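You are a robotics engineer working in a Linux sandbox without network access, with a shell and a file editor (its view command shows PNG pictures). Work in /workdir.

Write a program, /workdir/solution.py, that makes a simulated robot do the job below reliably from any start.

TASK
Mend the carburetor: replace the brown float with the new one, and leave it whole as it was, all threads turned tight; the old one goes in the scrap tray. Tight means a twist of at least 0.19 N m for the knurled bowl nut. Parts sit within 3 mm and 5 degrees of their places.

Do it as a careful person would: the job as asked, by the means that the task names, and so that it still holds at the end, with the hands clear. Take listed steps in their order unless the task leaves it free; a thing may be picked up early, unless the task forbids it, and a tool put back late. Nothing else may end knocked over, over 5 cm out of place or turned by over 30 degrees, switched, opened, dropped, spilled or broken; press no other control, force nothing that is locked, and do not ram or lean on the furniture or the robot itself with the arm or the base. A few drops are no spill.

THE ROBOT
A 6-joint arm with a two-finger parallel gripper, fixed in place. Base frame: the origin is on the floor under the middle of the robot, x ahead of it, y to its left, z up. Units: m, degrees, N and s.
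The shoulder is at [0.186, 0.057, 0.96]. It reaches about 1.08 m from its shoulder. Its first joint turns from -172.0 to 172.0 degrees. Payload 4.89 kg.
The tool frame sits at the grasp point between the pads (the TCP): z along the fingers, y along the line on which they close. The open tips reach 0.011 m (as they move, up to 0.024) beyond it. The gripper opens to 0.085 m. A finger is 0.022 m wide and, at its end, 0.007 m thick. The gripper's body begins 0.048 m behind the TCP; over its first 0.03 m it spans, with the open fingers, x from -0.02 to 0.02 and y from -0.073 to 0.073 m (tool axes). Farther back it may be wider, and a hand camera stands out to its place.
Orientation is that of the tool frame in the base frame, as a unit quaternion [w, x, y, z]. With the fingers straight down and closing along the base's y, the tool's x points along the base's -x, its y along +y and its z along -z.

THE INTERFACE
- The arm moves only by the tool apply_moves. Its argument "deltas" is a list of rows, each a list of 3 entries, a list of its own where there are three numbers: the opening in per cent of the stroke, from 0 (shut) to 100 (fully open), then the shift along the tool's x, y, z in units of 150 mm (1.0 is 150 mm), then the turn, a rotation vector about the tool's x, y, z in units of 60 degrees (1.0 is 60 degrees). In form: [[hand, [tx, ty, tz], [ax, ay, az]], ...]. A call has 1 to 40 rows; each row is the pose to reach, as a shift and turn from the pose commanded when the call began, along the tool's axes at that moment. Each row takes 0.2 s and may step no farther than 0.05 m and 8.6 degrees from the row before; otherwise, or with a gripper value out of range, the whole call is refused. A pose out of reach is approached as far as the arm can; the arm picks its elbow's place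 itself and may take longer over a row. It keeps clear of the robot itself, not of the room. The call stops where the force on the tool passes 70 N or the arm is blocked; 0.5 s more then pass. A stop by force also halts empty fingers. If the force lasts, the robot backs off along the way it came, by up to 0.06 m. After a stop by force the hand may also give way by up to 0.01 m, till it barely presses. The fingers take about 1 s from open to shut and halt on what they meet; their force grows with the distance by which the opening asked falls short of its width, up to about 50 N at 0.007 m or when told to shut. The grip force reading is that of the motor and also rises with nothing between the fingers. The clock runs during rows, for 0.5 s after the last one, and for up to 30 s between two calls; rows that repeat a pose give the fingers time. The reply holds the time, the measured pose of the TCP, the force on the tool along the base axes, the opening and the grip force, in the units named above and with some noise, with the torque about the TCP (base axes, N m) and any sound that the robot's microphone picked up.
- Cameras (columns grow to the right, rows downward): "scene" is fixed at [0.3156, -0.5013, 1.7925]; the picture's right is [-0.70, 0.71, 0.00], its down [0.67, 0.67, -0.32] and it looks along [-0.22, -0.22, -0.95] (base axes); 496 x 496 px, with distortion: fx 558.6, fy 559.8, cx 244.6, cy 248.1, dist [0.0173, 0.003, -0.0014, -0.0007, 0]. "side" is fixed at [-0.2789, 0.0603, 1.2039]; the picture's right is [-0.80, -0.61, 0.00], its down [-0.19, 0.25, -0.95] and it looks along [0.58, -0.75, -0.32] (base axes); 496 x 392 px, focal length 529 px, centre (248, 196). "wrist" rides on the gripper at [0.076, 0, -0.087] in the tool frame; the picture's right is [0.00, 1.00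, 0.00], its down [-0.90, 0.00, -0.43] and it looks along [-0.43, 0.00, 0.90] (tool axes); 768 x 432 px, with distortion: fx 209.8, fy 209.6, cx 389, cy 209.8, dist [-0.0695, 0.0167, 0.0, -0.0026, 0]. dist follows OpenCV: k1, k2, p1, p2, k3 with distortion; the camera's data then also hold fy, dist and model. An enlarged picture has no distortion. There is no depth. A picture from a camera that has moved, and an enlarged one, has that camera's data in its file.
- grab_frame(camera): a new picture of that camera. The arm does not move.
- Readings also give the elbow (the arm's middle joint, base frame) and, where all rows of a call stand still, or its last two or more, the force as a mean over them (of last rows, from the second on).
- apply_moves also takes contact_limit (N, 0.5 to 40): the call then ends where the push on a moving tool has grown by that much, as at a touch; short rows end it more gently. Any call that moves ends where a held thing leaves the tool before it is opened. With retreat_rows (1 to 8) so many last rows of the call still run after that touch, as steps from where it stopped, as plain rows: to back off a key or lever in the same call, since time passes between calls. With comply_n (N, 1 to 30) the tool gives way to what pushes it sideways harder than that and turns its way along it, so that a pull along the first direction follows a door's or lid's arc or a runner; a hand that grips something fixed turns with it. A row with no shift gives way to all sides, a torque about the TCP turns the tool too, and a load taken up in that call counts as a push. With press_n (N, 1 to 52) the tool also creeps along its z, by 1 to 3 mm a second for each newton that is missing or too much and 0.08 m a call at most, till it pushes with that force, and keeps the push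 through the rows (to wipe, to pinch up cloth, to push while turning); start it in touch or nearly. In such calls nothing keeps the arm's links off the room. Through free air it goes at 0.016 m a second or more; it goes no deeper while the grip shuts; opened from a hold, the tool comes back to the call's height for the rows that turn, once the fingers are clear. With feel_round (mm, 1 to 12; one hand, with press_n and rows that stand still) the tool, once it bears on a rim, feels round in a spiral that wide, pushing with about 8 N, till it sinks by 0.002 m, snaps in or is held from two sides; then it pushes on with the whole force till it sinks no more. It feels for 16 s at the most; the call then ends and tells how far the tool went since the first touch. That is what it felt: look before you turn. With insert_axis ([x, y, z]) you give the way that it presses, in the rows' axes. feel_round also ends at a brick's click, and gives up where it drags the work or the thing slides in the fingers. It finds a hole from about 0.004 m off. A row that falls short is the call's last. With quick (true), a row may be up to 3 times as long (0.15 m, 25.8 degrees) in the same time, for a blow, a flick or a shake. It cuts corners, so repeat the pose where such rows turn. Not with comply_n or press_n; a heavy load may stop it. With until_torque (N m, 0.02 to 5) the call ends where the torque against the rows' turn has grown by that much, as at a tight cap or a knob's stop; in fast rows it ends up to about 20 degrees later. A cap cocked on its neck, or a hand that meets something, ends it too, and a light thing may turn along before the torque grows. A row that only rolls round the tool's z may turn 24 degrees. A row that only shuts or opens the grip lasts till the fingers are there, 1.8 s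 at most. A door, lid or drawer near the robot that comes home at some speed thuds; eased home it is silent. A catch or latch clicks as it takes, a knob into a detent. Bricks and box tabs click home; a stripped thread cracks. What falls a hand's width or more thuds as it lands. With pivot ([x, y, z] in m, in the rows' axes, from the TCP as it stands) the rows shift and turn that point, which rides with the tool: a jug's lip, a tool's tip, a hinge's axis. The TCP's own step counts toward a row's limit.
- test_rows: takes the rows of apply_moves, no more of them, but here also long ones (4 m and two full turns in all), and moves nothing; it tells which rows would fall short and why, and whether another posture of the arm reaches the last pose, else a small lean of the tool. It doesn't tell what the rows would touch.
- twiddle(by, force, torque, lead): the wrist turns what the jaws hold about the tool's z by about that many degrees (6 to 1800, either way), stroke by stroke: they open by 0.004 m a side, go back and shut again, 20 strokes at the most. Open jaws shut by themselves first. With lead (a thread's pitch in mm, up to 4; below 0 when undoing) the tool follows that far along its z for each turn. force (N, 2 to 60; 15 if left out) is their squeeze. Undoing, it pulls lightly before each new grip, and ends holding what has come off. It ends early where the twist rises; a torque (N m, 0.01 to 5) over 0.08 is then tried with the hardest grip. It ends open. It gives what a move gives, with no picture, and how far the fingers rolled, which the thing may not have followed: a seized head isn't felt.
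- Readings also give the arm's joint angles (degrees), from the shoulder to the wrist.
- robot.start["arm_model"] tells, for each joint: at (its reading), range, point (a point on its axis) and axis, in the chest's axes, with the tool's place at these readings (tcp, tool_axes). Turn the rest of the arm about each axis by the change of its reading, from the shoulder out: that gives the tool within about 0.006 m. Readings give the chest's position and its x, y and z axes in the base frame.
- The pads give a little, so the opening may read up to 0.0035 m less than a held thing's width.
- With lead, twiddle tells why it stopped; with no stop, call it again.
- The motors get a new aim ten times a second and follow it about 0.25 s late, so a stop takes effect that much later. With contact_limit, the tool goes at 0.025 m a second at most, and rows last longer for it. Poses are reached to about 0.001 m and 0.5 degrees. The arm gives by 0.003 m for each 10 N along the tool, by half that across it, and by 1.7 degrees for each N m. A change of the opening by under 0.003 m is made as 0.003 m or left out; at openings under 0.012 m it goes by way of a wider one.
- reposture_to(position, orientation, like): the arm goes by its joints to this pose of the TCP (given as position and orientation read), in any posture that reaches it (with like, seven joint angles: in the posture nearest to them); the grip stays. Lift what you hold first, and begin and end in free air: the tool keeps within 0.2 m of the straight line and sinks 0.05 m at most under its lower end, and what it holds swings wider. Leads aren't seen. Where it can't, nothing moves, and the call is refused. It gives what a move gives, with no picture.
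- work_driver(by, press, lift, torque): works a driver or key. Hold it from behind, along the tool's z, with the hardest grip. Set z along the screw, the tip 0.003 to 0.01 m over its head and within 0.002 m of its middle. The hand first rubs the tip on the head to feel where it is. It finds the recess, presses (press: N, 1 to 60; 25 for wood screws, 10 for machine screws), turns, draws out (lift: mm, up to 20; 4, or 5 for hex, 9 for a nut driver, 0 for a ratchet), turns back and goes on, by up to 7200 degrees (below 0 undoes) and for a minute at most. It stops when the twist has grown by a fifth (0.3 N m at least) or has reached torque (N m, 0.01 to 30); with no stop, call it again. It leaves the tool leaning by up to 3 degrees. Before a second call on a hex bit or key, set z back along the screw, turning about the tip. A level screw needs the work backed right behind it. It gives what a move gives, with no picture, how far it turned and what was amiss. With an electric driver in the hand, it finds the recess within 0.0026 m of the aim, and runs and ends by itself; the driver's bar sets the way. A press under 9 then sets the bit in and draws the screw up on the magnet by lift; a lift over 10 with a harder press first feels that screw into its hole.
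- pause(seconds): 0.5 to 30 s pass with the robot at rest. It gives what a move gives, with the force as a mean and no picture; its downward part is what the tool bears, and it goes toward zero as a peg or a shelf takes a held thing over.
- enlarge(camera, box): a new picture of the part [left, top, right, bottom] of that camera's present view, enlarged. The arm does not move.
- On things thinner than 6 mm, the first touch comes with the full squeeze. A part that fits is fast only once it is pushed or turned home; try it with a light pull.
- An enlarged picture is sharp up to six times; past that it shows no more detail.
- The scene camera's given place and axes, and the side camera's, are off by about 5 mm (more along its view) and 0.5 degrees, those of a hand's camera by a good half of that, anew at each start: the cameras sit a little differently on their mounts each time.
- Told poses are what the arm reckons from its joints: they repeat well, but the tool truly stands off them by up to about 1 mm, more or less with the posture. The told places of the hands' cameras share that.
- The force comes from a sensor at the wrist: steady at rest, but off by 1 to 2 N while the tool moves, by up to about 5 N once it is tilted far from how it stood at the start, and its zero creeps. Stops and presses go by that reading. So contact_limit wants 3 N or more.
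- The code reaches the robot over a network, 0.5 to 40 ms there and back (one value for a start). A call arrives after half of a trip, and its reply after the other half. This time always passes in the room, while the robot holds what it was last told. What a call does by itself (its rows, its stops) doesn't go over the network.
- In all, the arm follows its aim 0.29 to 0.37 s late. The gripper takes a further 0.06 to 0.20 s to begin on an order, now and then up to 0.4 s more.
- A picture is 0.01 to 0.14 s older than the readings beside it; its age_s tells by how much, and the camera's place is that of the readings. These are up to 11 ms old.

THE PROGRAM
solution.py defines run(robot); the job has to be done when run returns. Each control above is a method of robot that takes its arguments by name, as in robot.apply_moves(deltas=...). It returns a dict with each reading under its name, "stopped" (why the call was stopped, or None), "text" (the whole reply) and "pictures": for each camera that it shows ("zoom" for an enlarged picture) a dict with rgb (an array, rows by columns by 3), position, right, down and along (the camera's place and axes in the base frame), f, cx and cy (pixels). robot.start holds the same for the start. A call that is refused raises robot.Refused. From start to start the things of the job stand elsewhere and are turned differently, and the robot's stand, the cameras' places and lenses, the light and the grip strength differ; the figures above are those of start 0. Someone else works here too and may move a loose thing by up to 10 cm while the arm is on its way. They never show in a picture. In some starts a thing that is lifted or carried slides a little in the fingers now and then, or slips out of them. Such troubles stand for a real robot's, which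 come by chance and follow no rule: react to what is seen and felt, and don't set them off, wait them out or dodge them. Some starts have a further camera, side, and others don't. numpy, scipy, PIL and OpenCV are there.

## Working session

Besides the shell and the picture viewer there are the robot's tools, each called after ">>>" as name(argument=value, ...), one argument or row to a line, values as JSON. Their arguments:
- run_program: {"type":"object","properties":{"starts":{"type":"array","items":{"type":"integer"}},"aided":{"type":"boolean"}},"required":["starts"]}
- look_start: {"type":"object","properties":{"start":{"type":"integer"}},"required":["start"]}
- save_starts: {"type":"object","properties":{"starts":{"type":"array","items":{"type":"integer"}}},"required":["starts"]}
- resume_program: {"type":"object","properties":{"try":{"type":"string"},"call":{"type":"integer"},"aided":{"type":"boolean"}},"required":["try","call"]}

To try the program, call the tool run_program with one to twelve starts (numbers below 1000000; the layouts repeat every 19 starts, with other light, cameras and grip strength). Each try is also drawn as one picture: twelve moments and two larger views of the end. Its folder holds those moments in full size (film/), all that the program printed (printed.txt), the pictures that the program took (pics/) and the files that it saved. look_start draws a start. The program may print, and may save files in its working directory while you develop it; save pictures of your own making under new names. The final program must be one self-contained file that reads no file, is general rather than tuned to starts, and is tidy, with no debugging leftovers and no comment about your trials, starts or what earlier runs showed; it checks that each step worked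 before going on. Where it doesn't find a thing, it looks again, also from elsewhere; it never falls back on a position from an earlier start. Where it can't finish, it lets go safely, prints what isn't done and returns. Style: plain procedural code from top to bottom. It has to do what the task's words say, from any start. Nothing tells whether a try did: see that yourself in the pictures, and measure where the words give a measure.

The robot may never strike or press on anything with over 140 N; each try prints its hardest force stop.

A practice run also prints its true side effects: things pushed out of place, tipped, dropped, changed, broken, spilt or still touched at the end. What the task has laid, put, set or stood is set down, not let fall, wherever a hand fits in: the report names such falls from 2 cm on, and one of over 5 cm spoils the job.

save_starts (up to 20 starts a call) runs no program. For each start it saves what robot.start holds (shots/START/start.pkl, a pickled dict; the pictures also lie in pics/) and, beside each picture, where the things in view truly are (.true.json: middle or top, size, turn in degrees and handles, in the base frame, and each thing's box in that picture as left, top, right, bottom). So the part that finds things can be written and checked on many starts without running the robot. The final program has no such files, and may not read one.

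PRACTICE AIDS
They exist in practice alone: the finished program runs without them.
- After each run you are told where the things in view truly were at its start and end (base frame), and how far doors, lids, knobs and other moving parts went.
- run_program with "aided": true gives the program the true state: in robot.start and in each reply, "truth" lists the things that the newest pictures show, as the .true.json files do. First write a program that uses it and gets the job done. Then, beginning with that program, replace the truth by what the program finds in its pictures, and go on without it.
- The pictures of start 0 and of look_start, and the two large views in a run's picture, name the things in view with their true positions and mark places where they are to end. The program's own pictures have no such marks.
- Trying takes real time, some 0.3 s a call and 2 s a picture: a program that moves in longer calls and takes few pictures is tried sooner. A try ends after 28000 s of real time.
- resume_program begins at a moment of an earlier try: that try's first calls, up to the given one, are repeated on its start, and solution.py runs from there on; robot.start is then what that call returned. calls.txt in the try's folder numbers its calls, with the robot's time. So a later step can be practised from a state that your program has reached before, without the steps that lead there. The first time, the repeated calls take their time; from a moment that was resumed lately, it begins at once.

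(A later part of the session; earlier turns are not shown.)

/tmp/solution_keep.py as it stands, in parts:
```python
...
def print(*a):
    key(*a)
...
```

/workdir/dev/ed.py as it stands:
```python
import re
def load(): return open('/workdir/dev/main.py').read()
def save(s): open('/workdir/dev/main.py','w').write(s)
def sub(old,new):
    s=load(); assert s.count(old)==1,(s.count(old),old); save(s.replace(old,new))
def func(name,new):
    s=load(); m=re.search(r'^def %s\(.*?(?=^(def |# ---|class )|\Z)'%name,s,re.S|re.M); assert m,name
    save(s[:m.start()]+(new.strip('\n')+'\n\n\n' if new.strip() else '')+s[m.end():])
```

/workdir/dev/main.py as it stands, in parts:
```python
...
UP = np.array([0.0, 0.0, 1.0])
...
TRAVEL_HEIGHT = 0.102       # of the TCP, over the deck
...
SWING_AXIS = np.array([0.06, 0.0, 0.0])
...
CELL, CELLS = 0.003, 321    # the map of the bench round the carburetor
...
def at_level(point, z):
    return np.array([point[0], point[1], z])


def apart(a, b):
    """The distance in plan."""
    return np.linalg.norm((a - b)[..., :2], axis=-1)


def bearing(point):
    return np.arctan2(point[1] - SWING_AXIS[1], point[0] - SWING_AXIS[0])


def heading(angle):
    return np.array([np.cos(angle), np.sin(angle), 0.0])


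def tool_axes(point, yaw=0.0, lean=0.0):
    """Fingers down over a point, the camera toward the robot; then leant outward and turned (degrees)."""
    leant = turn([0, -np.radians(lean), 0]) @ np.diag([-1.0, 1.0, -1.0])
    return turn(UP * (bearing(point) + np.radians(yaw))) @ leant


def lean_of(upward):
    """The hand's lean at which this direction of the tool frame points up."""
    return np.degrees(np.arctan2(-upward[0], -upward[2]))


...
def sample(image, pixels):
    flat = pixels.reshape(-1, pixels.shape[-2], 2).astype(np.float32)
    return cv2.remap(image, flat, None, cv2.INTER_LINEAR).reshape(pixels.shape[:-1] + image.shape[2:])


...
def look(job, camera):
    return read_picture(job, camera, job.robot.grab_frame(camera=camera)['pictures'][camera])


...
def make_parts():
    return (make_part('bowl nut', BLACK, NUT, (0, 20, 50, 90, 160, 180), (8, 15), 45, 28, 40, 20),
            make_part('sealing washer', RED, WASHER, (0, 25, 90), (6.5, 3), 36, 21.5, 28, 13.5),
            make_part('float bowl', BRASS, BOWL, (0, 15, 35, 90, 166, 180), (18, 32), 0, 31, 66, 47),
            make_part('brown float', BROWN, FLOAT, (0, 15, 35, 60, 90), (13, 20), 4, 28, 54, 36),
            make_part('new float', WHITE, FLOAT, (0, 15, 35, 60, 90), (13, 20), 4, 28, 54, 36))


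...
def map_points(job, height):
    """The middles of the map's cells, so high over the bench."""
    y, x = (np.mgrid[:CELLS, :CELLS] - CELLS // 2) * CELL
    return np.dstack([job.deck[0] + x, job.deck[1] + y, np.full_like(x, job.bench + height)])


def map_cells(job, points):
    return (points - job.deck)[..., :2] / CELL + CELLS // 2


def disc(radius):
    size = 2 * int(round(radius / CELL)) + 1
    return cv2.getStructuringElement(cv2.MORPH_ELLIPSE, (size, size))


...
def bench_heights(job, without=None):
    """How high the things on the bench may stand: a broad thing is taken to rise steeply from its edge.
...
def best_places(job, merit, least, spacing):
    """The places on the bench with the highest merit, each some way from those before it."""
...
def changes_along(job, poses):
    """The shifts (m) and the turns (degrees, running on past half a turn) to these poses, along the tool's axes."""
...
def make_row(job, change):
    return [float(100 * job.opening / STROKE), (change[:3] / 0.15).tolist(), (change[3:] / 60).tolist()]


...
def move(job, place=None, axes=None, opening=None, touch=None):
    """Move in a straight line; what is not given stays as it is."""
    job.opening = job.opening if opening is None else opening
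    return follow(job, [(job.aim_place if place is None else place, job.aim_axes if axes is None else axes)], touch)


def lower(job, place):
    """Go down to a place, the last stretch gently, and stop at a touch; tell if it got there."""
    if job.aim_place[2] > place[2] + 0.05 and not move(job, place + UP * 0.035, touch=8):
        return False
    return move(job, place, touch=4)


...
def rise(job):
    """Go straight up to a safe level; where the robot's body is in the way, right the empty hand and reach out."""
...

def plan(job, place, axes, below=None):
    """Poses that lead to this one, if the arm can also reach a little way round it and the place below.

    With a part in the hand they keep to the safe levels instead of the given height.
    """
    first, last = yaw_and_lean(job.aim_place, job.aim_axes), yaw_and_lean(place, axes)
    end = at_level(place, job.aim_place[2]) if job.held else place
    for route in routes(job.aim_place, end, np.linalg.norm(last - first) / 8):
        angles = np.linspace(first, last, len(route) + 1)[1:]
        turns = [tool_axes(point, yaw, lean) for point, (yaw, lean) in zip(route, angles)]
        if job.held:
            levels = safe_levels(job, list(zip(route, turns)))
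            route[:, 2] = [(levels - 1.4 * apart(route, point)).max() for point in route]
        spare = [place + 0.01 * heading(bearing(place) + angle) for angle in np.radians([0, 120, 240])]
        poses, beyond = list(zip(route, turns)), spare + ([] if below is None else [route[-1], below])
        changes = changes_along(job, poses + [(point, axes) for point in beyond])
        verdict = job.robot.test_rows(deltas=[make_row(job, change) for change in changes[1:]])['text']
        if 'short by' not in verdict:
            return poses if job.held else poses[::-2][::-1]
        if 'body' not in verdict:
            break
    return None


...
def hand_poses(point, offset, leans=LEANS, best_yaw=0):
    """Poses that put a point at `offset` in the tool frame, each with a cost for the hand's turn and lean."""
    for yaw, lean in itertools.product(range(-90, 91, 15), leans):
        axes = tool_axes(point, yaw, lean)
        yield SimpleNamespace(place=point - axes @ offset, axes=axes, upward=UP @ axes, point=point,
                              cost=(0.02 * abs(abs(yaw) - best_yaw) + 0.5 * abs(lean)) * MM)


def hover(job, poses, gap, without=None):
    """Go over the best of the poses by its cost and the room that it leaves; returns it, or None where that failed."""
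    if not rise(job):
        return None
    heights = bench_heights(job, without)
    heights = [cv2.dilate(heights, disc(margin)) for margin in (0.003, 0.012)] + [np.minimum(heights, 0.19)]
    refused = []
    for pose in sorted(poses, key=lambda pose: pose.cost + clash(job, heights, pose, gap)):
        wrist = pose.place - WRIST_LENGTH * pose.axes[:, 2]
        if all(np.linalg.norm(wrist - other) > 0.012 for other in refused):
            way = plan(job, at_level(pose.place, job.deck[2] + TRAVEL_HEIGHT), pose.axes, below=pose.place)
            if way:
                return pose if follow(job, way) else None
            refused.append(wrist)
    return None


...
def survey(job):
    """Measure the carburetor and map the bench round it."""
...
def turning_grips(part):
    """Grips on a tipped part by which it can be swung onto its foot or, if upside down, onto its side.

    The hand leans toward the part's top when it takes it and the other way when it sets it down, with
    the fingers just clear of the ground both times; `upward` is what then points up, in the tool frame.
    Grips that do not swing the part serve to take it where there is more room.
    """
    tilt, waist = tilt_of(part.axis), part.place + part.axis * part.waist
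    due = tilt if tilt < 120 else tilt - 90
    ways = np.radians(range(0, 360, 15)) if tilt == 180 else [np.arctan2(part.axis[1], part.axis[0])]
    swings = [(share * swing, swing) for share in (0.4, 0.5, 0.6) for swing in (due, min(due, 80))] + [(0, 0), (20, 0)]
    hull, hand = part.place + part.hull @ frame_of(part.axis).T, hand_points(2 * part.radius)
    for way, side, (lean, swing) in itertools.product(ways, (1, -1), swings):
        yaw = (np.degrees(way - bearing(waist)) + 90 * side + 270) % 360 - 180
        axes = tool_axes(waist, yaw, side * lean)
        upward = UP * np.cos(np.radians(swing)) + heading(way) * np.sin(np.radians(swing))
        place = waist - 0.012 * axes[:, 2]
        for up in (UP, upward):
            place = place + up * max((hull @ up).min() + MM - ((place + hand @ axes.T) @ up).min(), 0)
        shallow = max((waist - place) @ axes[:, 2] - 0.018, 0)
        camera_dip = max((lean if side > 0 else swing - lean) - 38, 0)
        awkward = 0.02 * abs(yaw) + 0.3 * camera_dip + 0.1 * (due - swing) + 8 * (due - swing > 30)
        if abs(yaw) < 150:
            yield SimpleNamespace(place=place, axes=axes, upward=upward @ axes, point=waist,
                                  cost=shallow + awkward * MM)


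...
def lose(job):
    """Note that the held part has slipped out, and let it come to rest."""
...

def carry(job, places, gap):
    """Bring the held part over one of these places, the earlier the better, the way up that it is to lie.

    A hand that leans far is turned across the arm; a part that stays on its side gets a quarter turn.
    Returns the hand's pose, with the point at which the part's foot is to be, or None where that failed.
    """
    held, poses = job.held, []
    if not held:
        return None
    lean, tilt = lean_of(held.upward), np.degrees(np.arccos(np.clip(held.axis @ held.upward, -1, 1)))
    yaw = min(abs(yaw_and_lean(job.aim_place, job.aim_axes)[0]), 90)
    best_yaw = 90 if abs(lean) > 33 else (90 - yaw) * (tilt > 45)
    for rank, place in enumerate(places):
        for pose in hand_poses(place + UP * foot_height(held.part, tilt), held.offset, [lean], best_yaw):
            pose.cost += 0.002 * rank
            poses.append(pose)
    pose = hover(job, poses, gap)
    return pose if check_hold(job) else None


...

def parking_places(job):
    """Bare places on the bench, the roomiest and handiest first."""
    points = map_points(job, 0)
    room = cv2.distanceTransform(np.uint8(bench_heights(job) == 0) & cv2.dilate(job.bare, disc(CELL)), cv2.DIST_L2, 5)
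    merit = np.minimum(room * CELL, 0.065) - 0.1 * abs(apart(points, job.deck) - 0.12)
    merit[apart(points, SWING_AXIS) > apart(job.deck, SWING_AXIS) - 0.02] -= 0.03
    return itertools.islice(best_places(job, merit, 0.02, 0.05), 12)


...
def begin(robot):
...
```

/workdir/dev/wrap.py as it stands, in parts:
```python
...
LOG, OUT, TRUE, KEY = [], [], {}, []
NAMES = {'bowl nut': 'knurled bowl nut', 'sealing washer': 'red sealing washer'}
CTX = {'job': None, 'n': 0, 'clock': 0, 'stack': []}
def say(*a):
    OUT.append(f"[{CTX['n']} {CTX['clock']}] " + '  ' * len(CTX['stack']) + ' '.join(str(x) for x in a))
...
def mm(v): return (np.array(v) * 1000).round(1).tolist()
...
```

>>> run_program(
  starts=[114],
  aided=true,
)

```text
start 114: the program ran to its end; ended at 10 s after 468 calls; force stops 0; side effects: none; picture: runs/031_start114/film.png
truly, at the start (base frame, m): new float middle [0.015, -0.598, 0.75], turned 4.0 degrees; float bowl middle [-0.02, -0.725, 0.826], turned 180.0 degrees; knurled bowl nut middle [-0.02, -0.725, 0.854], turned 180.0 degrees; scrap tray top [0.142, -0.739, 0.744], turned 57.0 degrees; carburetor parts board middle [-0.215, -0.715, 0.752], turned 180.0 degrees
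truly, at the end (base frame, m): new float middle [0.015, -0.598, 0.75], turned 4.0 degrees; float bowl middle [-0.02, -0.725, 0.826], turned 180.0 degrees; knurled bowl nut middle [-0.02, -0.725, 0.854], turned 180.0 degrees; scrap tray top [0.142, -0.739, 0.744], turned 57.0 degrees; carburetor parts board middle [-0.215, -0.715, 0.752], turned 180.0 degrees
upright top  x from -0.25 to 0.35 by 0.05
-0.45 B B B B B B B B B B B B B
-0.50 B B B B B B B B B B B B B
-0.55 B B B B B B B B B B B B B
-0.60 B B B B B B B B B B B B B
-0.65 B B B B B B B B B B B B B
-0.70 B B B B B B B B B B B B B
-0.75 B B B B B B B B B B B B B
-0.80 B B B B B B B B B B B B B
-0.85 . . B B B B B B B B B B B
upright low  x from -0.25 to 0.35 by 0.05
-0.45 B B B B B B B B B B B B B
-0.50 B B B B B B B B B B B B B
-0.55 B B B B B B B B B B B B B
-0.60 B B B B B B B B B B B B B
-0.65 B B B B B B B B B B B B B
-0.70 B B B B B B B B B B B B B
-0.75 B B B B B B B B B B B B B
-0.80 B B B B B B B B B B B B B
-0.85 B B B B B B B B B B B B B
lean+45 top  x from -0.25 to 0.35 by 0.05
-0.45 B B B B B B B B B B B B B
-0.50 B B B B B B B B B B B B B
-0.55 B B B B B B B B B B B B B
-0.60 B B B B B B B B B B B B B
-0.65 B B B B B B B B B B B B B
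-0.70 B B B B B B B B B B B B B
-0.75 B B B B B B B B B B B B B
-0.80 . . . B B B B B B B B B B
-0.85 R . . . . . . B B B B B B
lean-45 top  x from -0.25 to 0.35 by 0.05
-0.45 B B B B B B B B B B B B B
-0.50 B B B B B B B B B B B B B
-0.55 B B B B B B B B B B B B B
-0.60 B B B B B B B B B B B B B
-0.65 B B B B B B B B B B B B B
-0.70 B B B B B B B B B B B B B
-0.75 B B B B B B B B B B B B B
-0.80 B B B B B B B B B B B B B
-0.85 B B B B B B B B B B B B B
would fall short: row 1 (row 1: the arm would meet the robot's body; short by 0.392 m and 101.0 degrees; no clear posture reaches the last pose from here; it does with the tool turned by [3.0, 15.0, 0.0] degrees about the base axes)
{'at': [-129.5, 49.93, 0.0, 19.83, 69.7, 90.01, -129.39], 'range': [[-170.0, 170.0], [-95.0, 112.0], [0.0, 0.0], [2.0, 164.0], [-66.0, 273.0], [-170.0, 170.0], [-175.0, 175.0]], 'point': [[0.06, 0.0, 0.0], [0.1665, -0.0878, 0.0], [0.1665, -0.0878, 0.0], [-0.1415, -0.2554, 0.2736], [-0.3754, -0.5392, 0.4092], [-0.2774, -0.62, 0.4092], [-0.341, -0.6971, 0.3091]], 'axis': [[0.0, 0.0, 1.0], [0.7716, -0.6361, 0.0], [0.0, 0.0, 0.0], [0.7716, -0.6361, 0.0], [-0.7716, 0.6361, 0.0], [0.6361, 0.7716, 0.0011], [0.0006, 0.001, -1.0]], 'slides': [False, False, False, False, False, False, False], 'tcp': [-0.3409, -0.6969, 0.167], 'tool_axes': [[-1.0, 0.002, -0.0006], [0.002, 1.0, 0.001], [0.0006, 0.001, -1.0]]}
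```

```bash
cd /workdir; cp dev/main.py solution.py; cat runs/031_start114/printed.txt | head -45
```

```text
upright top  x from -0.25 to 0.35 by 0.05
-0.45 B B B B B B B B B B B B B
-0.50 B B B B B B B B B B B B B
-0.55 B B B B B B B B B B B B B
-0.60 B B B B B B B B B B B B B
-0.65 B B B B B B B B B B B B B
-0.70 B B B B B B B B B B B B B
-0.75 B B B B B B B B B B B B B
-0.80 B B B B B B B B B B B B B
-0.85 . . B B B B B B B B B B B
upright low  x from -0.25 to 0.35 by 0.05
-0.45 B B B B B B B B B B B B B
-0.50 B B B B B B B B B B B B B
-0.55 B B B B B B B B B B B B B
-0.60 B B B B B B B B B B B B B
-0.65 B B B B B B B B B B B B B
-0.70 B B B B B B B B B B B B B
-0.75 B B B B B B B B B B B B B
-0.80 B B B B B B B B B B B B B
-0.85 B B B B B B B B B B B B B
lean+45 top  x from -0.25 to 0.35 by 0.05
-0.45 B B B B B B B B B B B B B
-0.50 B B B B B B B B B B B B B
-0.55 B B B B B B B B B B B B B
-0.60 B B B B B B B B B B B B B
-0.65 B B B B B B B B B B B B B
-0.70 B B B B B B B B B B B B B
-0.75 B B B B B B B B B B B B B
-0.80 . . . B B B B B B B B B B
-0.85 R . . . . . . B B B B B B
lean-45 top  x from -0.25 to 0.35 by 0.05
-0.45 B B B B B B B B B B B B B
-0.50 B B B B B B B B B B B B B
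-0.55 B B B B B B B B B B B B B
-0.60 B B B B B B B B B B B B B
-0.65 B B B B B B B B B B B B B
-0.70 B B B B B B B B B B B B B
-0.75 B B B B B B B B B B B B B
-0.80 B B B B B B B B B B B B B
-0.85 B B B B B B B B B B B B B
would fall short: row 1 (row 1: the arm would meet the robot's body; short by 0.392 m and 101.0 degrees; no clear posture reaches the last pose from here; it does with the tool turned by [3.0, 15.0, 0.0] degrees about the base axes)
{'at': [-129.5, 49.93, 0.0, 19.83, 69.7, 90.01, -129.39], 'range': [[-170.0, 170.0], [-95.0, 112.0], [0.0, 0.0], [2.0, 164.0], [-66.0, 273.0], [-170.0, 170.0], [-175.0, 175.0]], 'point': [[0.06, 0.0, 0.0], [0.1665, -0.0878, 0.0], [0.1665, -0.0878, 0.0], [-0.1415, -0.2554, 0.2736], [-0.3754, -0.5392, 0.4092], [-0.2774, -0.62, 0.4092], [-0.341, -0.6971, 0.3091]], 'axis': [[0.0, 0.0, 1.0], [0.7716, -0.6361, 0.0], [0.0, 0.0, 0.0], [0.7716, -0.6361, 0.0], [-0.7716, 0.6361, 0.0], [0.6361, 0.7716, 0.0011], [0.0006, 0.001, -1.0]], 'slides': [False, False, False, False, False, False, False], 'tcp': [-0.3409, -0.6969, 0.167], 'tool_axes': [[-1.0, 0.002, -0.0006], [0.002, 1.0, 0.001], [0.0006, 0.001, -1.0]]}
```

```bash
cd /workdir; cat dev/main.py > solution.py; cat >> solution.py <<'E'


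def run(robot):
    job = begin(robot); job.nut = make_parts()[0]
    survey(job)
    cols = []
    for name, yaw, lean, z in (('upright top', 0, 0, 0.91), ('upright low', 0, 0, 0.77), ('lean+45 top', 90, 45, 0.91), ('lean-45 top', 90, -45, 0.91)):
        out = [name.ljust(31)]
        for y in np.arange(-0.45, -0.86, -0.05):
            line = ''
            for x in np.arange(-0.25, 0.36, 0.05):
                p = np.array([x, y, z]); q = at_level(SWING_AXIS + 0.8 * heading(bearing(p)), z)
                ch = changes_along(job, [(at_level(SWING_AXIS + 0.8 * heading(bearing(job.deck)), 0.91), job.aim_axes), (q, tool_axes(p)), (q, tool_axes(p, yaw, lean)), (p, tool_axes(p, yaw, lean))])
                t = robot.test_rows(deltas=[make_row(job, c) for c in ch[1:]])['text']
                line += ' .' if 'short by' not in t else ' B' if 'body' in t else ' R'
            out.append('%.2f' % y + line)
        cols.append(out)
    print('\n'.join('  '.join(r) for r in zip(*cols)))
E
```

```text
(no output)
```

>>> run_program(
  starts=[114],
  aided=true,
)

```text
start 114: the program ran to its end; ended at 42 s after 493 calls; force stops 0; side effects: none; picture: runs/032_start114/film.png
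truly, at the start (base frame, m): new float middle [0.015, -0.598, 0.75], turned 4.0 degrees; float bowl middle [-0.02, -0.725, 0.826], turned 180.0 degrees; knurled bowl nut middle [-0.02, -0.725, 0.854], turned 180.0 degrees; scrap tray top [0.142, -0.739, 0.744], turned 57.0 degrees; carburetor parts board middle [-0.215, -0.715, 0.752], turned 180.0 degrees
truly, at the end (base frame, m): new float middle [0.015, -0.598, 0.75], turned 4.0 degrees; float bowl middle [-0.02, -0.725, 0.826], turned 180.0 degrees; red sealing washer middle [-0.02, -0.725, 0.845], turned 180.0 degrees; knurled bowl nut middle [-0.02, -0.725, 0.854], turned 180.0 degrees; scrap tray top [0.142, -0.739, 0.744], turned 57.0 degrees; scrap tray middle [0.142, -0.739, 0.755], turned 57.0 degrees; carburetor parts board middle [-0.215, -0.715, 0.752], turned 180.0 degrees; carburetor leaflet middle [0.116, -1.034, 0.873], turned 165.0 degrees; bearing cup middle [0.361, -0.747, 0.761], turned 180.0 degrees; tall flange nut middle [0.361, -0.681, 0.754], turned 180.0 degrees
upright top                      upright low                      lean+45 top                      lean-45 top                    
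-0.45 B B B B B B . . . . . . .  -0.45 B B B B B B . . . . . . .  -0.45 B B B B B B B B B . . . .  -0.45 B B B . . . . . . . . . .
-0.50 B B B B B B . . . . . . .  -0.50 B B B B B B . . . . . . .  -0.50 B B B B B B B B B . . . .  -0.50 B B . . . . . . . . . . .
-0.55 B B B B B B . . . . . . .  -0.55 B B B B B . . . . . . . .  -0.55 B B B B B B B B B . . . .  -0.55 B B . . . . . . . . . . .
-0.60 B B B B B . . . . . . . .  -0.60 B B B B . . . . . . . . .  -0.60 B B B B B B B B . . . . .  -0.60 B . . . . . . . . . . . .
-0.65 B B B B . . . . . . . . .  -0.65 B B B . . . . . . . . . .  -0.65 B B B B B B B . . . . . .  -0.65 B . . . . . . . . . . . .
-0.70 B B B . . . . . . . . . .  -0.70 . . . . . . . . . . . . .  -0.70 B B B B B B . . . . . . .  -0.70 B . . . . . . . . . . . .
-0.75 . . . . . . . . . . . . .  -0.75 . . . . . . . . . . . . .  -0.75 B B B B . . . . . . . . .  -0.75 . . . . . . . . . . . . .
-0.80 . . . . . . . . . . . . .  -0.80 . . . . . . . . . . . . .  -0.80 B B B . . . . . . . . . .  -0.80 . . . . . . . . . . . . .
-0.85 . . . . . . . . . . . . .  -0.85 . . . . . . . . . . . . .  -0.85 B B B . . . . . . . . . R  -0.85 . . . . . . . . . . . . .
```

```bash
cd /workdir; cp dev/main.py solution.py
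```

```text
(no output)
```

```bash
cd /workdir; cp dev/main.py dev/main_v5.py; python - <<'E'
import sys; sys.path.insert(0,'dev')
from ed import *
sub('''def plan(job, place, axes, below=None):
    """Poses that lead to this one, if the arm can also reach a little way round it and the place below.
''','''def plan(job, place, axes, then=()):
    """Poses that lead to this one, if the arm can also reach a little way round it and `then` some further poses.
''')
sub('''        spare = [place + 0.01 * heading(bearing(place) + angle) for angle in np.radians([0, 120, 240])]
        poses, beyond = list(zip(route, turns)), spare + ([] if below is None else [route[-1], below])
        changes = changes_along(job, poses + [(point, axes) for point in beyond])
''','''        spare = [(place + 0.01 * heading(bearing(place) + angle), axes) for angle in np.radians([0, 120, 240])]
        poses = list(zip(route, turns))
        changes = changes_along(job, [*poses, *spare, poses[-1], *then])
''')
sub("pose.axes, below=pose.place)","pose.axes, [(pose.place, pose.axes)])")
sub('''    swings = [(share * swing, swing) for share in (0.4, 0.5, 0.6) for swing in (due, min(due, 80))] + [(0, 0), (20, 0)]
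''','''    swings = [(share * swing, swing) for share in (0.4, 0.5, 0.6) for swing in (due, min(due, 80))]
    swings += [(lean, 0) for lean in (0, 20, -20, -40)]
''')
sub("0.1 * (due - swing) + 8 * (due - swing > 30)","0.1 * (due - swing - min(lean, 0)) + 8 * (due - swing > 30)")
sub('''def carry(job, places, gap):''','''def final_tilt(held):
    """The tilt at which the held part is going to be set down."""
    return np.degrees(np.arccos(np.clip(held.axis @ held.upward, -1, 1)))


def carry(job, places, gap):''')
sub("lean, tilt = lean_of(held.upward), np.degrees(np.arccos(np.clip(held.axis @ held.upward, -1, 1)))","lean, tilt = lean_of(held.upward), final_tilt(held)")
func('parking_places','''def can_return(job, place):
    """Whether the arm could come back for the held part at this place, leaning either way if the part stays tipped."""
    above = at_level(place, job.deck[2] + TRAVEL_HEIGHT)
    swings = [(above, tool_axes(above, 90, lean)) for lean in (0, 45, 0, -45) if final_tilt(job.held) > 45]
    return bool(plan(job, above, tool_axes(above), swings))


def parking_places(job):
    """Bare places on the bench at which the held part stays in reach, the roomiest and handiest first."""
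    points = map_points(job, 0)
    room = cv2.distanceTransform(np.uint8(bench_heights(job) == 0) & cv2.dilate(job.bare, disc(CELL)), cv2.DIST_L2, 5)
    merit = np.minimum(room * CELL, 0.065) - 0.1 * abs(apart(points, job.deck) - 0.12)
    merit[apart(points, SWING_AXIS) > apart(job.deck, SWING_AXIS) - 0.02] -= 0.03
    return itertools.islice((place for place in best_places(job, merit, 0.02, 0.05) if can_return(job, place)), 12)
''')
E
diff dev/main_v5.py dev/main.py; awk 'length>120' dev/main.py; cat dev/main.py dev/wrap.py > solution.py; python -c "import solution"
```

```text
662,663c662,663
< def plan(job, place, axes, below=None):
<     """Poses that lead to this one, if the arm can also reach a little way round it and the place below.
---
> def plan(job, place, axes, then=()):
>     """Poses that lead to this one, if the arm can also reach a little way round it and `then` some further poses.
675,677c675,677
<         spare = [place + 0.01 * heading(bearing(place) + angle) for angle in np.radians([0, 120, 240])]
<         poses, beyond = list(zip(route, turns)), spare + ([] if below is None else [route[-1], below])
<         changes = changes_along(job, poses + [(point, axes) for point in beyond])
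---
>         spare = [(place + 0.01 * heading(bearing(place) + angle), axes) for angle in np.radians([0, 120, 240])]
>         poses = list(zip(route, turns))
>         changes = changes_along(job, [*poses, *spare, poses[-1], *then])
726c726
<             way = plan(job, at_level(pose.place, job.deck[2] + TRAVEL_HEIGHT), pose.axes, below=pose.place)
---
>             way = plan(job, at_level(pose.place, job.deck[2] + TRAVEL_HEIGHT), pose.axes, [(pose.place, pose.axes)])
901c901,902
<     swings = [(share * swing, swing) for share in (0.4, 0.5, 0.6) for swing in (due, min(due, 80))] + [(0, 0), (20, 0)]
---
>     swings = [(share * swing, swing) for share in (0.4, 0.5, 0.6) for swing in (due, min(due, 80))]
>     swings += [(lean, 0) for lean in (0, 20, -20, -40)]
912c913
<         awkward = 0.02 * abs(yaw) + 0.3 * camera_dip + 0.1 * (due - swing) + 8 * (due - swing > 30)
---
>         awkward = 0.02 * abs(yaw) + 0.3 * camera_dip + 0.1 * (due - swing - min(lean, 0)) + 8 * (due - swing > 30)
1054a1056,1060
> def final_tilt(held):
>     """The tilt at which the held part is going to be set down."""
>     return np.degrees(np.arccos(np.clip(held.axis @ held.upward, -1, 1)))
> 
> 
1064c1070
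<     lean, tilt = lean_of(held.upward), np.degrees(np.arccos(np.clip(held.axis @ held.upward, -1, 1)))
---
>     lean, tilt = lean_of(held.upward), final_tilt(held)
1091a1098,1104
> def can_return(job, place):
>     """Whether the arm could come back for the held part at this place, leaning either way if the part stays tipped."""
>     above = at_level(place, job.deck[2] + TRAVEL_HEIGHT)
>     swings = [(above, tool_axes(above, 90, lean)) for lean in (0, 45, 0, -45) if final_tilt(job.held) > 45]
>     return bool(plan(job, above, tool_axes(above), swings))
> 
> 
1093c1106
<     """Bare places on the bench, the roomiest and handiest first."""
---
>     """Bare places on the bench at which the held part stays in reach, the roomiest and handiest first."""
1098c1111
<     return itertools.islice(best_places(job, merit, 0.02, 0.05), 12)
---
>     return itertools.islice((place for place in best_places(job, merit, 0.02, 0.05) if can_return(job, place)), 12)
```

>>> run_program(
  starts=[114,57],
  aided=true,
)

```text
start 114: the program ran to its end; ended at 749 s after 484 calls; force stops 0; side effects: none; picture: runs/033_start114/film.png
truly, at the start (base frame, m): new float middle [0.015, -0.598, 0.75], turned 4.0 degrees; float bowl middle [-0.02, -0.725, 0.826], turned 180.0 degrees; knurled bowl nut middle [-0.02, -0.725, 0.854], turned 180.0 degrees; scrap tray top [0.142, -0.739, 0.744], turned 57.0 degrees; carburetor parts board middle [-0.215, -0.715, 0.752], turned 180.0 degrees
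truly, at the end (base frame, m): new float middle [-0.02, -0.724, 0.822], turned -13.0 degrees; float bowl middle [-0.02, -0.725, 0.826], turned 95.0 degrees; red sealing washer middle [-0.02, -0.724, 0.845], turned -177.0 degrees; knurled bowl nut middle [-0.02, -0.725, 0.854], turned 132.0 degrees; brown float middle [0.138, -0.737, 0.754], turned -153.0 degrees; scrap tray top [0.142, -0.739, 0.744], turned 57.0 degrees; scrap tray middle [0.142, -0.739, 0.755], turned 57.0 degrees; carburetor parts board middle [-0.215, -0.715, 0.752], turned 180.0 degrees
479: The carburetor is mended.
calls 484 tests 233 pics 80 clock 749.4 real 786 cpu 51 nut yaw 132.0

start 57: the program ran to its end; ended at 704 s after 495 calls; force stops 0; side effects: none; picture: runs/033_start57/film.png
truly, at the start (base frame, m): new float middle [0.015, -0.598, 0.75], turned 4.0 degrees; float bowl middle [-0.02, -0.725, 0.826], turned -180.0 degrees; red sealing washer middle [-0.02, -0.725, 0.845], turned -180.0 degrees; knurled bowl nut middle [-0.02, -0.725, 0.854], turned -180.0 degrees; scrap tray top [0.142, -0.739, 0.744], turned 57.0 degrees
truly, at the end (base frame, m): new float middle [-0.02, -0.724, 0.822], turned 2.0 degrees; float bowl middle [-0.02, -0.726, 0.826], turned -180.0 degrees; red sealing washer middle [-0.02, -0.725, 0.845], turned 180.0 degrees; knurled bowl nut middle [-0.02, -0.725, 0.854], turned 131.0 degrees; brown float middle [0.138, -0.737, 0.754], turned -153.0 degrees; scrap tray top [0.142, -0.739, 0.744], turned 57.0 degrees; scrap tray middle [0.142, -0.739, 0.755], turned 57.0 degrees; tall flange nut middle [0.361, -0.681, 0.754], turned -180.0 degrees; bearing cup middle [0.361, -0.747, 0.761], turned -180.0 degrees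; carburetor parts board middle [-0.215, -0.715, 0.752], turned -180.0 degrees; tall flange nut middle [0.417, -0.681, 0.754], turned -180.0 degrees; bearing cup middle [0.417, -0.747, 0.761], turned -180.0 degrees; carburetor leaflet middle [0.116, -1.034, 0.873], turned 165.0 degrees
487: The carburetor is mended.
calls 495 tests 244 pics 80 clock 703.8 real 781 cpu 53 nut yaw 131.0
```

```bash
cd /workdir; cat > dev/h4.py <<'E'


# ================================================================ practice harness: tip parts over near the robot
RNG = {}
_transfer, _take0 = transfer, take
def transfer(job, part, put, is_there):
    RNG.setdefault('rng', np.random.default_rng(int(abs(job.deck[0]) * 1e9) % 100000))
    RNG['due'] = part.name in ('float bowl', 'new float') or part.name == 'bowl nut' and put is not park
    n = CTX['n'] - CTX.get('tests', 0); RNG['what'] = None
    _transfer(job, part, put, is_there)
    if RNG['what']: key('recovered', part.name, 'in', CTX['n'] - CTX.get('tests', 0) - n, 'calls')
def take(job, part):
    if not _take0(job, part): return False
    if not RNG['due']: return True
    RNG['due'] = False; rng = RNG['rng']; held = job.held
    room = cv2.distanceTransform(np.uint8(bench_heights(job, part) == 0), cv2.DIST_L2, 5) * CELL
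    spots = []
    for _ in range(400):
        p = at_level(job.deck, job.bench) + rng.uniform(0.11, 0.22) * heading(bearing(job.deck) + np.pi + rng.uniform(-0.9, 0.6))
        if sample(room, map_cells(job, p[None]))[0] > 0.05: spots.append(p)
    if not spots: return True
    lean = -rng.uniform(55, 68); poses = []
    for k, p in enumerate(spots[:8]):
        for pose in hand_poses(p + UP * (part.radius + 0.012 + 0.01 * (part.radius < 0.015)), held.offset, [lean, -lean], 90):
            if pose.axes[2, 0] > 0: pose.cost += 0.01 * k; poses.append(pose)
    if not poses:
        poses = [pose for p in spots[:8] for pose in hand_poses(p + UP * 0.05, held.offset, [lean], 90)]
    pose = hover(job, poses, part.opening)
    if not pose or not job.held: return bool(job.held)
    lower(job, pose.place); move(job, opening=part.opening + 0.012); at = mm(pose.point)
    lose(job); part.place = at_level(pose.point, job.bench)
    move(job, job.aim_place - 0.03 * job.aim_axes[:, 2]); rise(job)
    look(job, 'scene'); look(job, 'wrist')
    t = TRUE[NAMES.get(part.name, part.name)]
    key('tipped', part.name, 'at', at[:2], 'to', t['centre'], 'tilt', t['tilt'])
    RNG['what'] = part.name
    return False
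_key = key
def key(*a):
    if 'slipped' in str(a[0]) or a[0] in ('no hover',): say('KEY', *a)
    else: _key(*a)
E
cat dev/main.py dev/wrap.py dev/h4.py > solution.py; python -c "import solution"; python - <<'E'
import sys; sys.path.insert(0,'/workdir/dev')
from main import *
p=np.array([0.8,0,0.])
for l in (-60,60): print(l, tool_axes(p,90,l)[2])
E
```

```text
-60 [ 0.8660254  0.        -0.5      ]
60 [-0.8660254  0.        -0.5      ]
```

>>> run_program(
  starts=[0,19,38,76,95,26],
  aided=true,
)

```text
start 0: the program ran to its end; ended at 1210 s after 3787 calls; force stops 0; side effects: none; picture: runs/034_start0/film.png
truly, at the start (base frame, m): new float middle [0.015, -0.598, 0.75], turned 4.0 degrees; float bowl middle [-0.02, -0.725, 0.826], turned -180.0 degrees; knurled bowl nut middle [-0.02, -0.725, 0.854], turned -180.0 degrees; scrap tray top [0.142, -0.739, 0.744], turned 57.0 degrees
truly, at the end (base frame, m): new float middle [-0.02, -0.724, 0.822], turned 6.0 degrees; float bowl middle [-0.02, -0.726, 0.826], turned 163.0 degrees; red sealing washer middle [-0.02, -0.725, 0.845], turned -176.0 degrees; knurled bowl nut middle [-0.02, -0.725, 0.854], turned -91.0 degrees; brown float middle [0.139, -0.74, 0.754], turned -138.0 degrees; scrap tray top [0.142, -0.739, 0.744], turned 57.0 degrees; scrap tray middle [0.142, -0.739, 0.755], turned 57.0 degrees; tall flange nut middle [0.361, -0.681, 0.754], turned -180.0 degrees; bearing cup middle [0.361, -0.747, 0.761], turned -180.0 degrees; carburetor parts board middle [-0.215, -0.715, 0.752], turned -180.0 degrees; tall flange nut middle [0.417, -0.681, 0.754], turned -180.0 degrees; bearing cup middle [0.417, -0.747, 0.761], turned -180.0 degrees; carburetor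 leaflet middle [0.116, -1.034, 0.873], turned 165.0 degrees
238: tipped float bowl at [-61.8, -545.3] to [0.013, -0.57, 0.758] tilt 180
706: recovered float bowl in 66 calls
761: tipped new float at [-59.2, -564.0] to [-0.01, -0.569, 0.75] tilt 180
997: recovered new float in 46 calls
1121: tipped float bowl at [-58.7, -569.2] to [-0.078, -0.554, 0.758] tilt 0
1651: not down float bowl high [0.0, -0.3, 5.3] [0.7 0.7 0.6]
1654: not down float bowl high [0.0, 0.3, 5.9] [1.9 0.2 0.6]
1664: recovered float bowl in 50 calls
1716: tipped bowl nut at [-75.5, -621.2] to [-0.085, -0.623, 0.753] tilt 90
1916: not taken bowl nut 0.0403
2955: MISSED bowl nut measure bowl nut q 0.32 tilt 89 head 82 true ([-154.0, -604.0, 752.0], 90, True)
2956: not taken bowl nut 0.0395
3743: recovered bowl nut in 126 calls
3779: The carburetor is mended.
calls 3787 tests 3342 pics 160 clock 1210.2 real 3192 cpu 160 nut yaw -91.0

start 19: the program ran to its end; ended at 1016 s after 1774 calls; force stops 0; side effects: none; picture: runs/034_start19/film.png
truly, at the start (base frame, m): new float middle [0.015, -0.598, 0.75], turned 4.0 degrees; float bowl middle [-0.02, -0.725, 0.826], turned 180.0 degrees; knurled bowl nut middle [-0.02, -0.725, 0.854], turned 180.0 degrees; scrap tray top [0.142, -0.739, 0.744], turned 57.0 degrees; tall flange nut middle [0.417, -0.681, 0.754], turned 180.0 degrees; tall flange nut middle [0.361, -0.681, 0.754], turned 180.0 degrees; tall flange nut middle [0.473, -0.681, 0.754], turned 180.0 degrees; tall flange nut middle [0.529, -0.681, 0.754], turned 180.0 degrees
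truly, at the end (base frame, m): new float middle [-0.02, -0.725, 0.822], turned 63.0 degrees; float bowl middle [-0.02, -0.725, 0.826], turned 4.0 degrees; red sealing washer middle [-0.02, -0.725, 0.845], turned -178.0 degrees; knurled bowl nut middle [-0.02, -0.725, 0.854], turned -141.0 degrees; brown float middle [0.138, -0.737, 0.754], turned -153.0 degrees; scrap tray top [0.142, -0.739, 0.744], turned 57.0 degrees; scrap tray middle [0.142, -0.739, 0.755], turned 57.0 degrees; tall flange nut middle [0.361, -0.681, 0.754], turned 180.0 degrees; bearing cup middle [0.361, -0.747, 0.761], turned 180.0 degrees; carburetor parts board middle [-0.215, -0.715, 0.752], turned 180.0 degrees; tall flange nut middle [0.417, -0.681, 0.754], turned 180.0 degrees; bearing cup middle [0.417, -0.747, 0.761], turned 180.0 degrees; carburetor leaflet middle [0.116, -1.034, 0.873], turned 165.0 degrees
234: tipped float bowl at [-99.5, -521.0] to [-0.03, -0.543, 0.758] tilt 180
825: recovered float bowl in 62 calls
883: tipped new float at [-33.7, -596.6] to [-0.057, -0.596, 0.75] tilt 0
1185: recovered new float in 43 calls
1210: tipped float bowl at [-27.7, -597.2] to [0.045, -0.608, 0.758] tilt 180
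1511: not taken float bowl 0.0664
1649: recovered float bowl in 90 calls
1695: tipped bowl nut at [64.2, -599.3] to [0.06, -0.6, 0.747] tilt 0
1720: recovered bowl nut in 40 calls
1766: The carburetor is mended.
calls 1774 tests 1371 pics 131 clock 1016.2 real 1978 cpu 117 nut yaw -141.0

start 38: the program ran to its end; ended at 963 s after 1581 calls; force stops 0; side effects: none; picture: runs/034_start38/film.png
truly, at the start (base frame, m): new float middle [0.015, -0.598, 0.75], turned 4.0 degrees; float bowl middle [-0.02, -0.725, 0.826], turned -180.0 degrees; knurled bowl nut middle [-0.02, -0.725, 0.854], turned -180.0 degrees; scrap tray top [0.142, -0.739, 0.744], turned 57.0 degrees; tall flange nut middle [0.361, -0.681, 0.754], turned -180.0 degrees
truly, at the end (base frame, m): new float middle [-0.02, -0.725, 0.822], turned 57.0 degrees; float bowl middle [-0.02, -0.725, 0.826], turned -143.0 degrees; red sealing washer middle [-0.02, -0.724, 0.845], turned -180.0 degrees; knurled bowl nut middle [-0.02, -0.725, 0.854], turned -167.0 degrees; brown float middle [0.139, -0.737, 0.754], turned -152.0 degrees; scrap tray top [0.142, -0.739, 0.744], turned 57.0 degrees; scrap tray middle [0.142, -0.739, 0.755], turned 57.0 degrees; tall flange nut middle [0.361, -0.681, 0.754], turned -180.0 degrees; bearing cup middle [0.361, -0.747, 0.761], turned -180.0 degrees; carburetor parts board middle [-0.215, -0.715, 0.752], turned -180.0 degrees; tall flange nut middle [0.417, -0.681, 0.754], turned -180.0 degrees; bearing cup middle [0.417, -0.747, 0.761], turned -180.0 degrees; carburetor leaflet middle [0.116, -1.034, 0.873], turned 165.0 degrees
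249: tipped float bowl at [-73.9, -598.3] to [-0.089, -0.622, 0.766] tilt 90
547: recovered float bowl in 43 calls
598: tipped new float at [-53.3, -553.1] to [-0.07, -0.548, 0.75] tilt 0
1134: recovered new float in 43 calls
1156: tipped float bowl at [11.9, -540.4] to [0.083, -0.56, 0.758] tilt 180
1301: measure off float bowl [-2.3, -0.8, 2.0] q 0.85 tilt 90 head -169 true ([166.0, -615.0, 765.0], 90, True)
1416: recovered float bowl in 79 calls
1469: tipped bowl nut at [-17.3, -612.8] to [-0.024, -0.611, 0.747] tilt 0
1529: recovered bowl nut in 39 calls
1573: The carburetor is mended.
calls 1581 tests 1210 pics 122 clock 963.2 real 1671 cpu 94 nut yaw -167.0

start 76: the program ran to its end; ended at 4 s after 45 calls; force stops 0; side effects: none; picture: runs/034_start76/film.png
truly, at the start (base frame, m): new float middle [0.015, -0.598, 0.75], turned 4.0 degrees; float bowl middle [-0.02, -0.725, 0.826], turned 180.0 degrees; knurled bowl nut middle [-0.02, -0.725, 0.854], turned 180.0 degrees; scrap tray top [0.142, -0.739, 0.744], turned 57.0 degrees; carburetor parts board middle [-0.215, -0.715, 0.752], turned 180.0 degrees
truly, at the end (base frame, m): new float middle [0.015, -0.598, 0.75], turned 4.0 degrees; float bowl middle [-0.02, -0.725, 0.826], turned 180.0 degrees; knurled bowl nut middle [-0.02, -0.725, 0.854], turned 180.0 degrees; scrap tray top [0.142, -0.739, 0.744], turned 57.0 degrees; carburetor parts board middle [-0.215, -0.715, 0.752], turned 180.0 degrees
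23: Stopped: the wrist camera does not see the carburetor. Not done: open the carburetor, scrap the brown float, fit the new float, close the carburetor, tighten the bowl nut.
calls 45 tests 42 pics 2 clock 3.4 real 53 cpu 3 nut yaw 180.0

start 95: the program ran to its end; ended at 1008 s after 1398 calls; force stops 0; side effects: none; picture: runs/034_start95/film.png
truly, at the start (base frame, m): new float middle [0.015, -0.598, 0.75], turned 4.0 degrees; float bowl middle [-0.02, -0.725, 0.826], turned -180.0 degrees; knurled bowl nut middle [-0.02, -0.725, 0.854], turned -180.0 degrees; scrap tray top [0.142, -0.739, 0.744], turned 57.0 degrees
truly, at the end (base frame, m): new float middle [-0.021, -0.725, 0.822], turned 64.0 degrees; float bowl middle [-0.02, -0.726, 0.826], turned -109.0 degrees; red sealing washer middle [-0.02, -0.725, 0.845], turned -179.0 degrees; knurled bowl nut middle [-0.02, -0.725, 0.854], turned -157.0 degrees; brown float middle [0.138, -0.737, 0.754], turned -152.0 degrees; scrap tray top [0.142, -0.739, 0.744], turned 57.0 degrees; scrap tray middle [0.142, -0.739, 0.755], turned 57.0 degrees; tall flange nut middle [0.361, -0.681, 0.754], turned -180.0 degrees; bearing cup middle [0.361, -0.747, 0.761], turned -180.0 degrees; carburetor parts board middle [-0.215, -0.715, 0.752], turned -180.0 degrees; tall flange nut middle [0.417, -0.681, 0.754], turned -180.0 degrees; bearing cup middle [0.417, -0.747, 0.761], turned -180.0 degrees; carburetor leaflet middle [0.116, -1.034, 0.873], turned 165.0 degrees
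238: tipped float bowl at [-90.6, -527.1] to [-0.013, -0.543, 0.758] tilt 180
778: recovered float bowl in 62 calls
829: tipped new float at [20.4, -622.7] to [0.016, -0.614, 0.75] tilt 0
854: recovered new float in 40 calls
876: tipped float bowl at [-61.8, -574.5] to [0.013, -0.588, 0.758] tilt 180
1152: measure off float bowl [-3.4, -1.5, 1.1] q 0.88 tilt 90 head -169 true ([169.0, -620.0, 766.0], 90, True)
1154: measure off float bowl [-4.0, -1.2, 1.1] q 0.86 tilt 90 head -169 true ([169.0, -621.0, 766.0], 90, True)
1278: recovered float bowl in 80 calls
1327: tipped bowl nut at [62.5, -576.7] to [0.058, -0.574, 0.747] tilt 0
1351: recovered bowl nut in 39 calls
1390: The carburetor is mended.
calls 1398 tests 1017 pics 125 clock 1008.0 real 1687 cpu 93 nut yaw -157.0

start 26: the program ran to its end; ended at 1042 s after 1958 calls; force stops 0; side effects: none; picture: runs/034_start26/film.png
truly, at the start (base frame, m): new float middle [0.105, -0.64, 0.75], turned 63.0 degrees; float bowl middle [-0.02, -0.775, 0.826], turned -180.0 degrees; knurled bowl nut middle [-0.02, -0.775, 0.854], turned -180.0 degrees; scrap tray top [0.109, -0.82, 0.744], turned -179.0 degrees; tall flange nut middle [0.361, -0.731, 0.754], turned -180.0 degrees; tall flange nut middle [0.417, -0.731, 0.754], turned -180.0 degrees; tall flange nut middle [0.473, -0.731, 0.754], turned -180.0 degrees; tall flange nut middle [0.529, -0.731, 0.754], turned -180.0 degrees
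truly, at the end (base frame, m): new float middle [-0.02, -0.774, 0.822], turned -1.0 degrees; float bowl middle [-0.02, -0.775, 0.826], turned -130.0 degrees; red sealing washer middle [-0.019, -0.775, 0.845], turned -179.0 degrees; knurled bowl nut middle [-0.02, -0.775, 0.854], turned -161.0 degrees; brown float middle [0.109, -0.817, 0.754], turned -171.0 degrees; scrap tray top [0.109, -0.82, 0.744], turned -179.0 degrees; scrap tray middle [0.109, -0.82, 0.755], turned -179.0 degrees; carburetor parts board middle [-0.215, -0.765, 0.752], turned -180.0 degrees
220: tipped float bowl at [-117.1, -581.5] to [-0.077, -0.552, 0.766] tilt 90
1254: recovered float bowl in 51 calls
1308: tipped new float at [78.8, -680.2] to [0.128, -0.673, 0.75] tilt 180
1337: recovered new float in 43 calls
1359: tipped float bowl at [89.8, -655.9] to [0.178, -0.654, 0.758] tilt 180
1580: not down float bowl high [-0.1, -0.3, 6.2] [-0.2  0.2 -0.8]
1583: not down float bowl high [-0.3, -0.6, 6.0] [0.  0.3 0.1]
1587: not down float bowl high [-0.2, 0.3, 5.5] [ 0.1  0.3 -0.7]
1591: not down float bowl high [-0.3, -0.3, 6.0] [-0.2 -0.1  0.6]
1601: recovered float bowl in 92 calls
1647: tipped bowl nut at [-87.7, -628.2] to [-0.092, -0.628, 0.747] tilt 0
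1912: recovered bowl nut in 40 calls
1953: The carburetor is mended.
calls 1958 tests 1569 pics 130 clock 1042.0 real 1852 cpu 101 nut yaw -161.0
```

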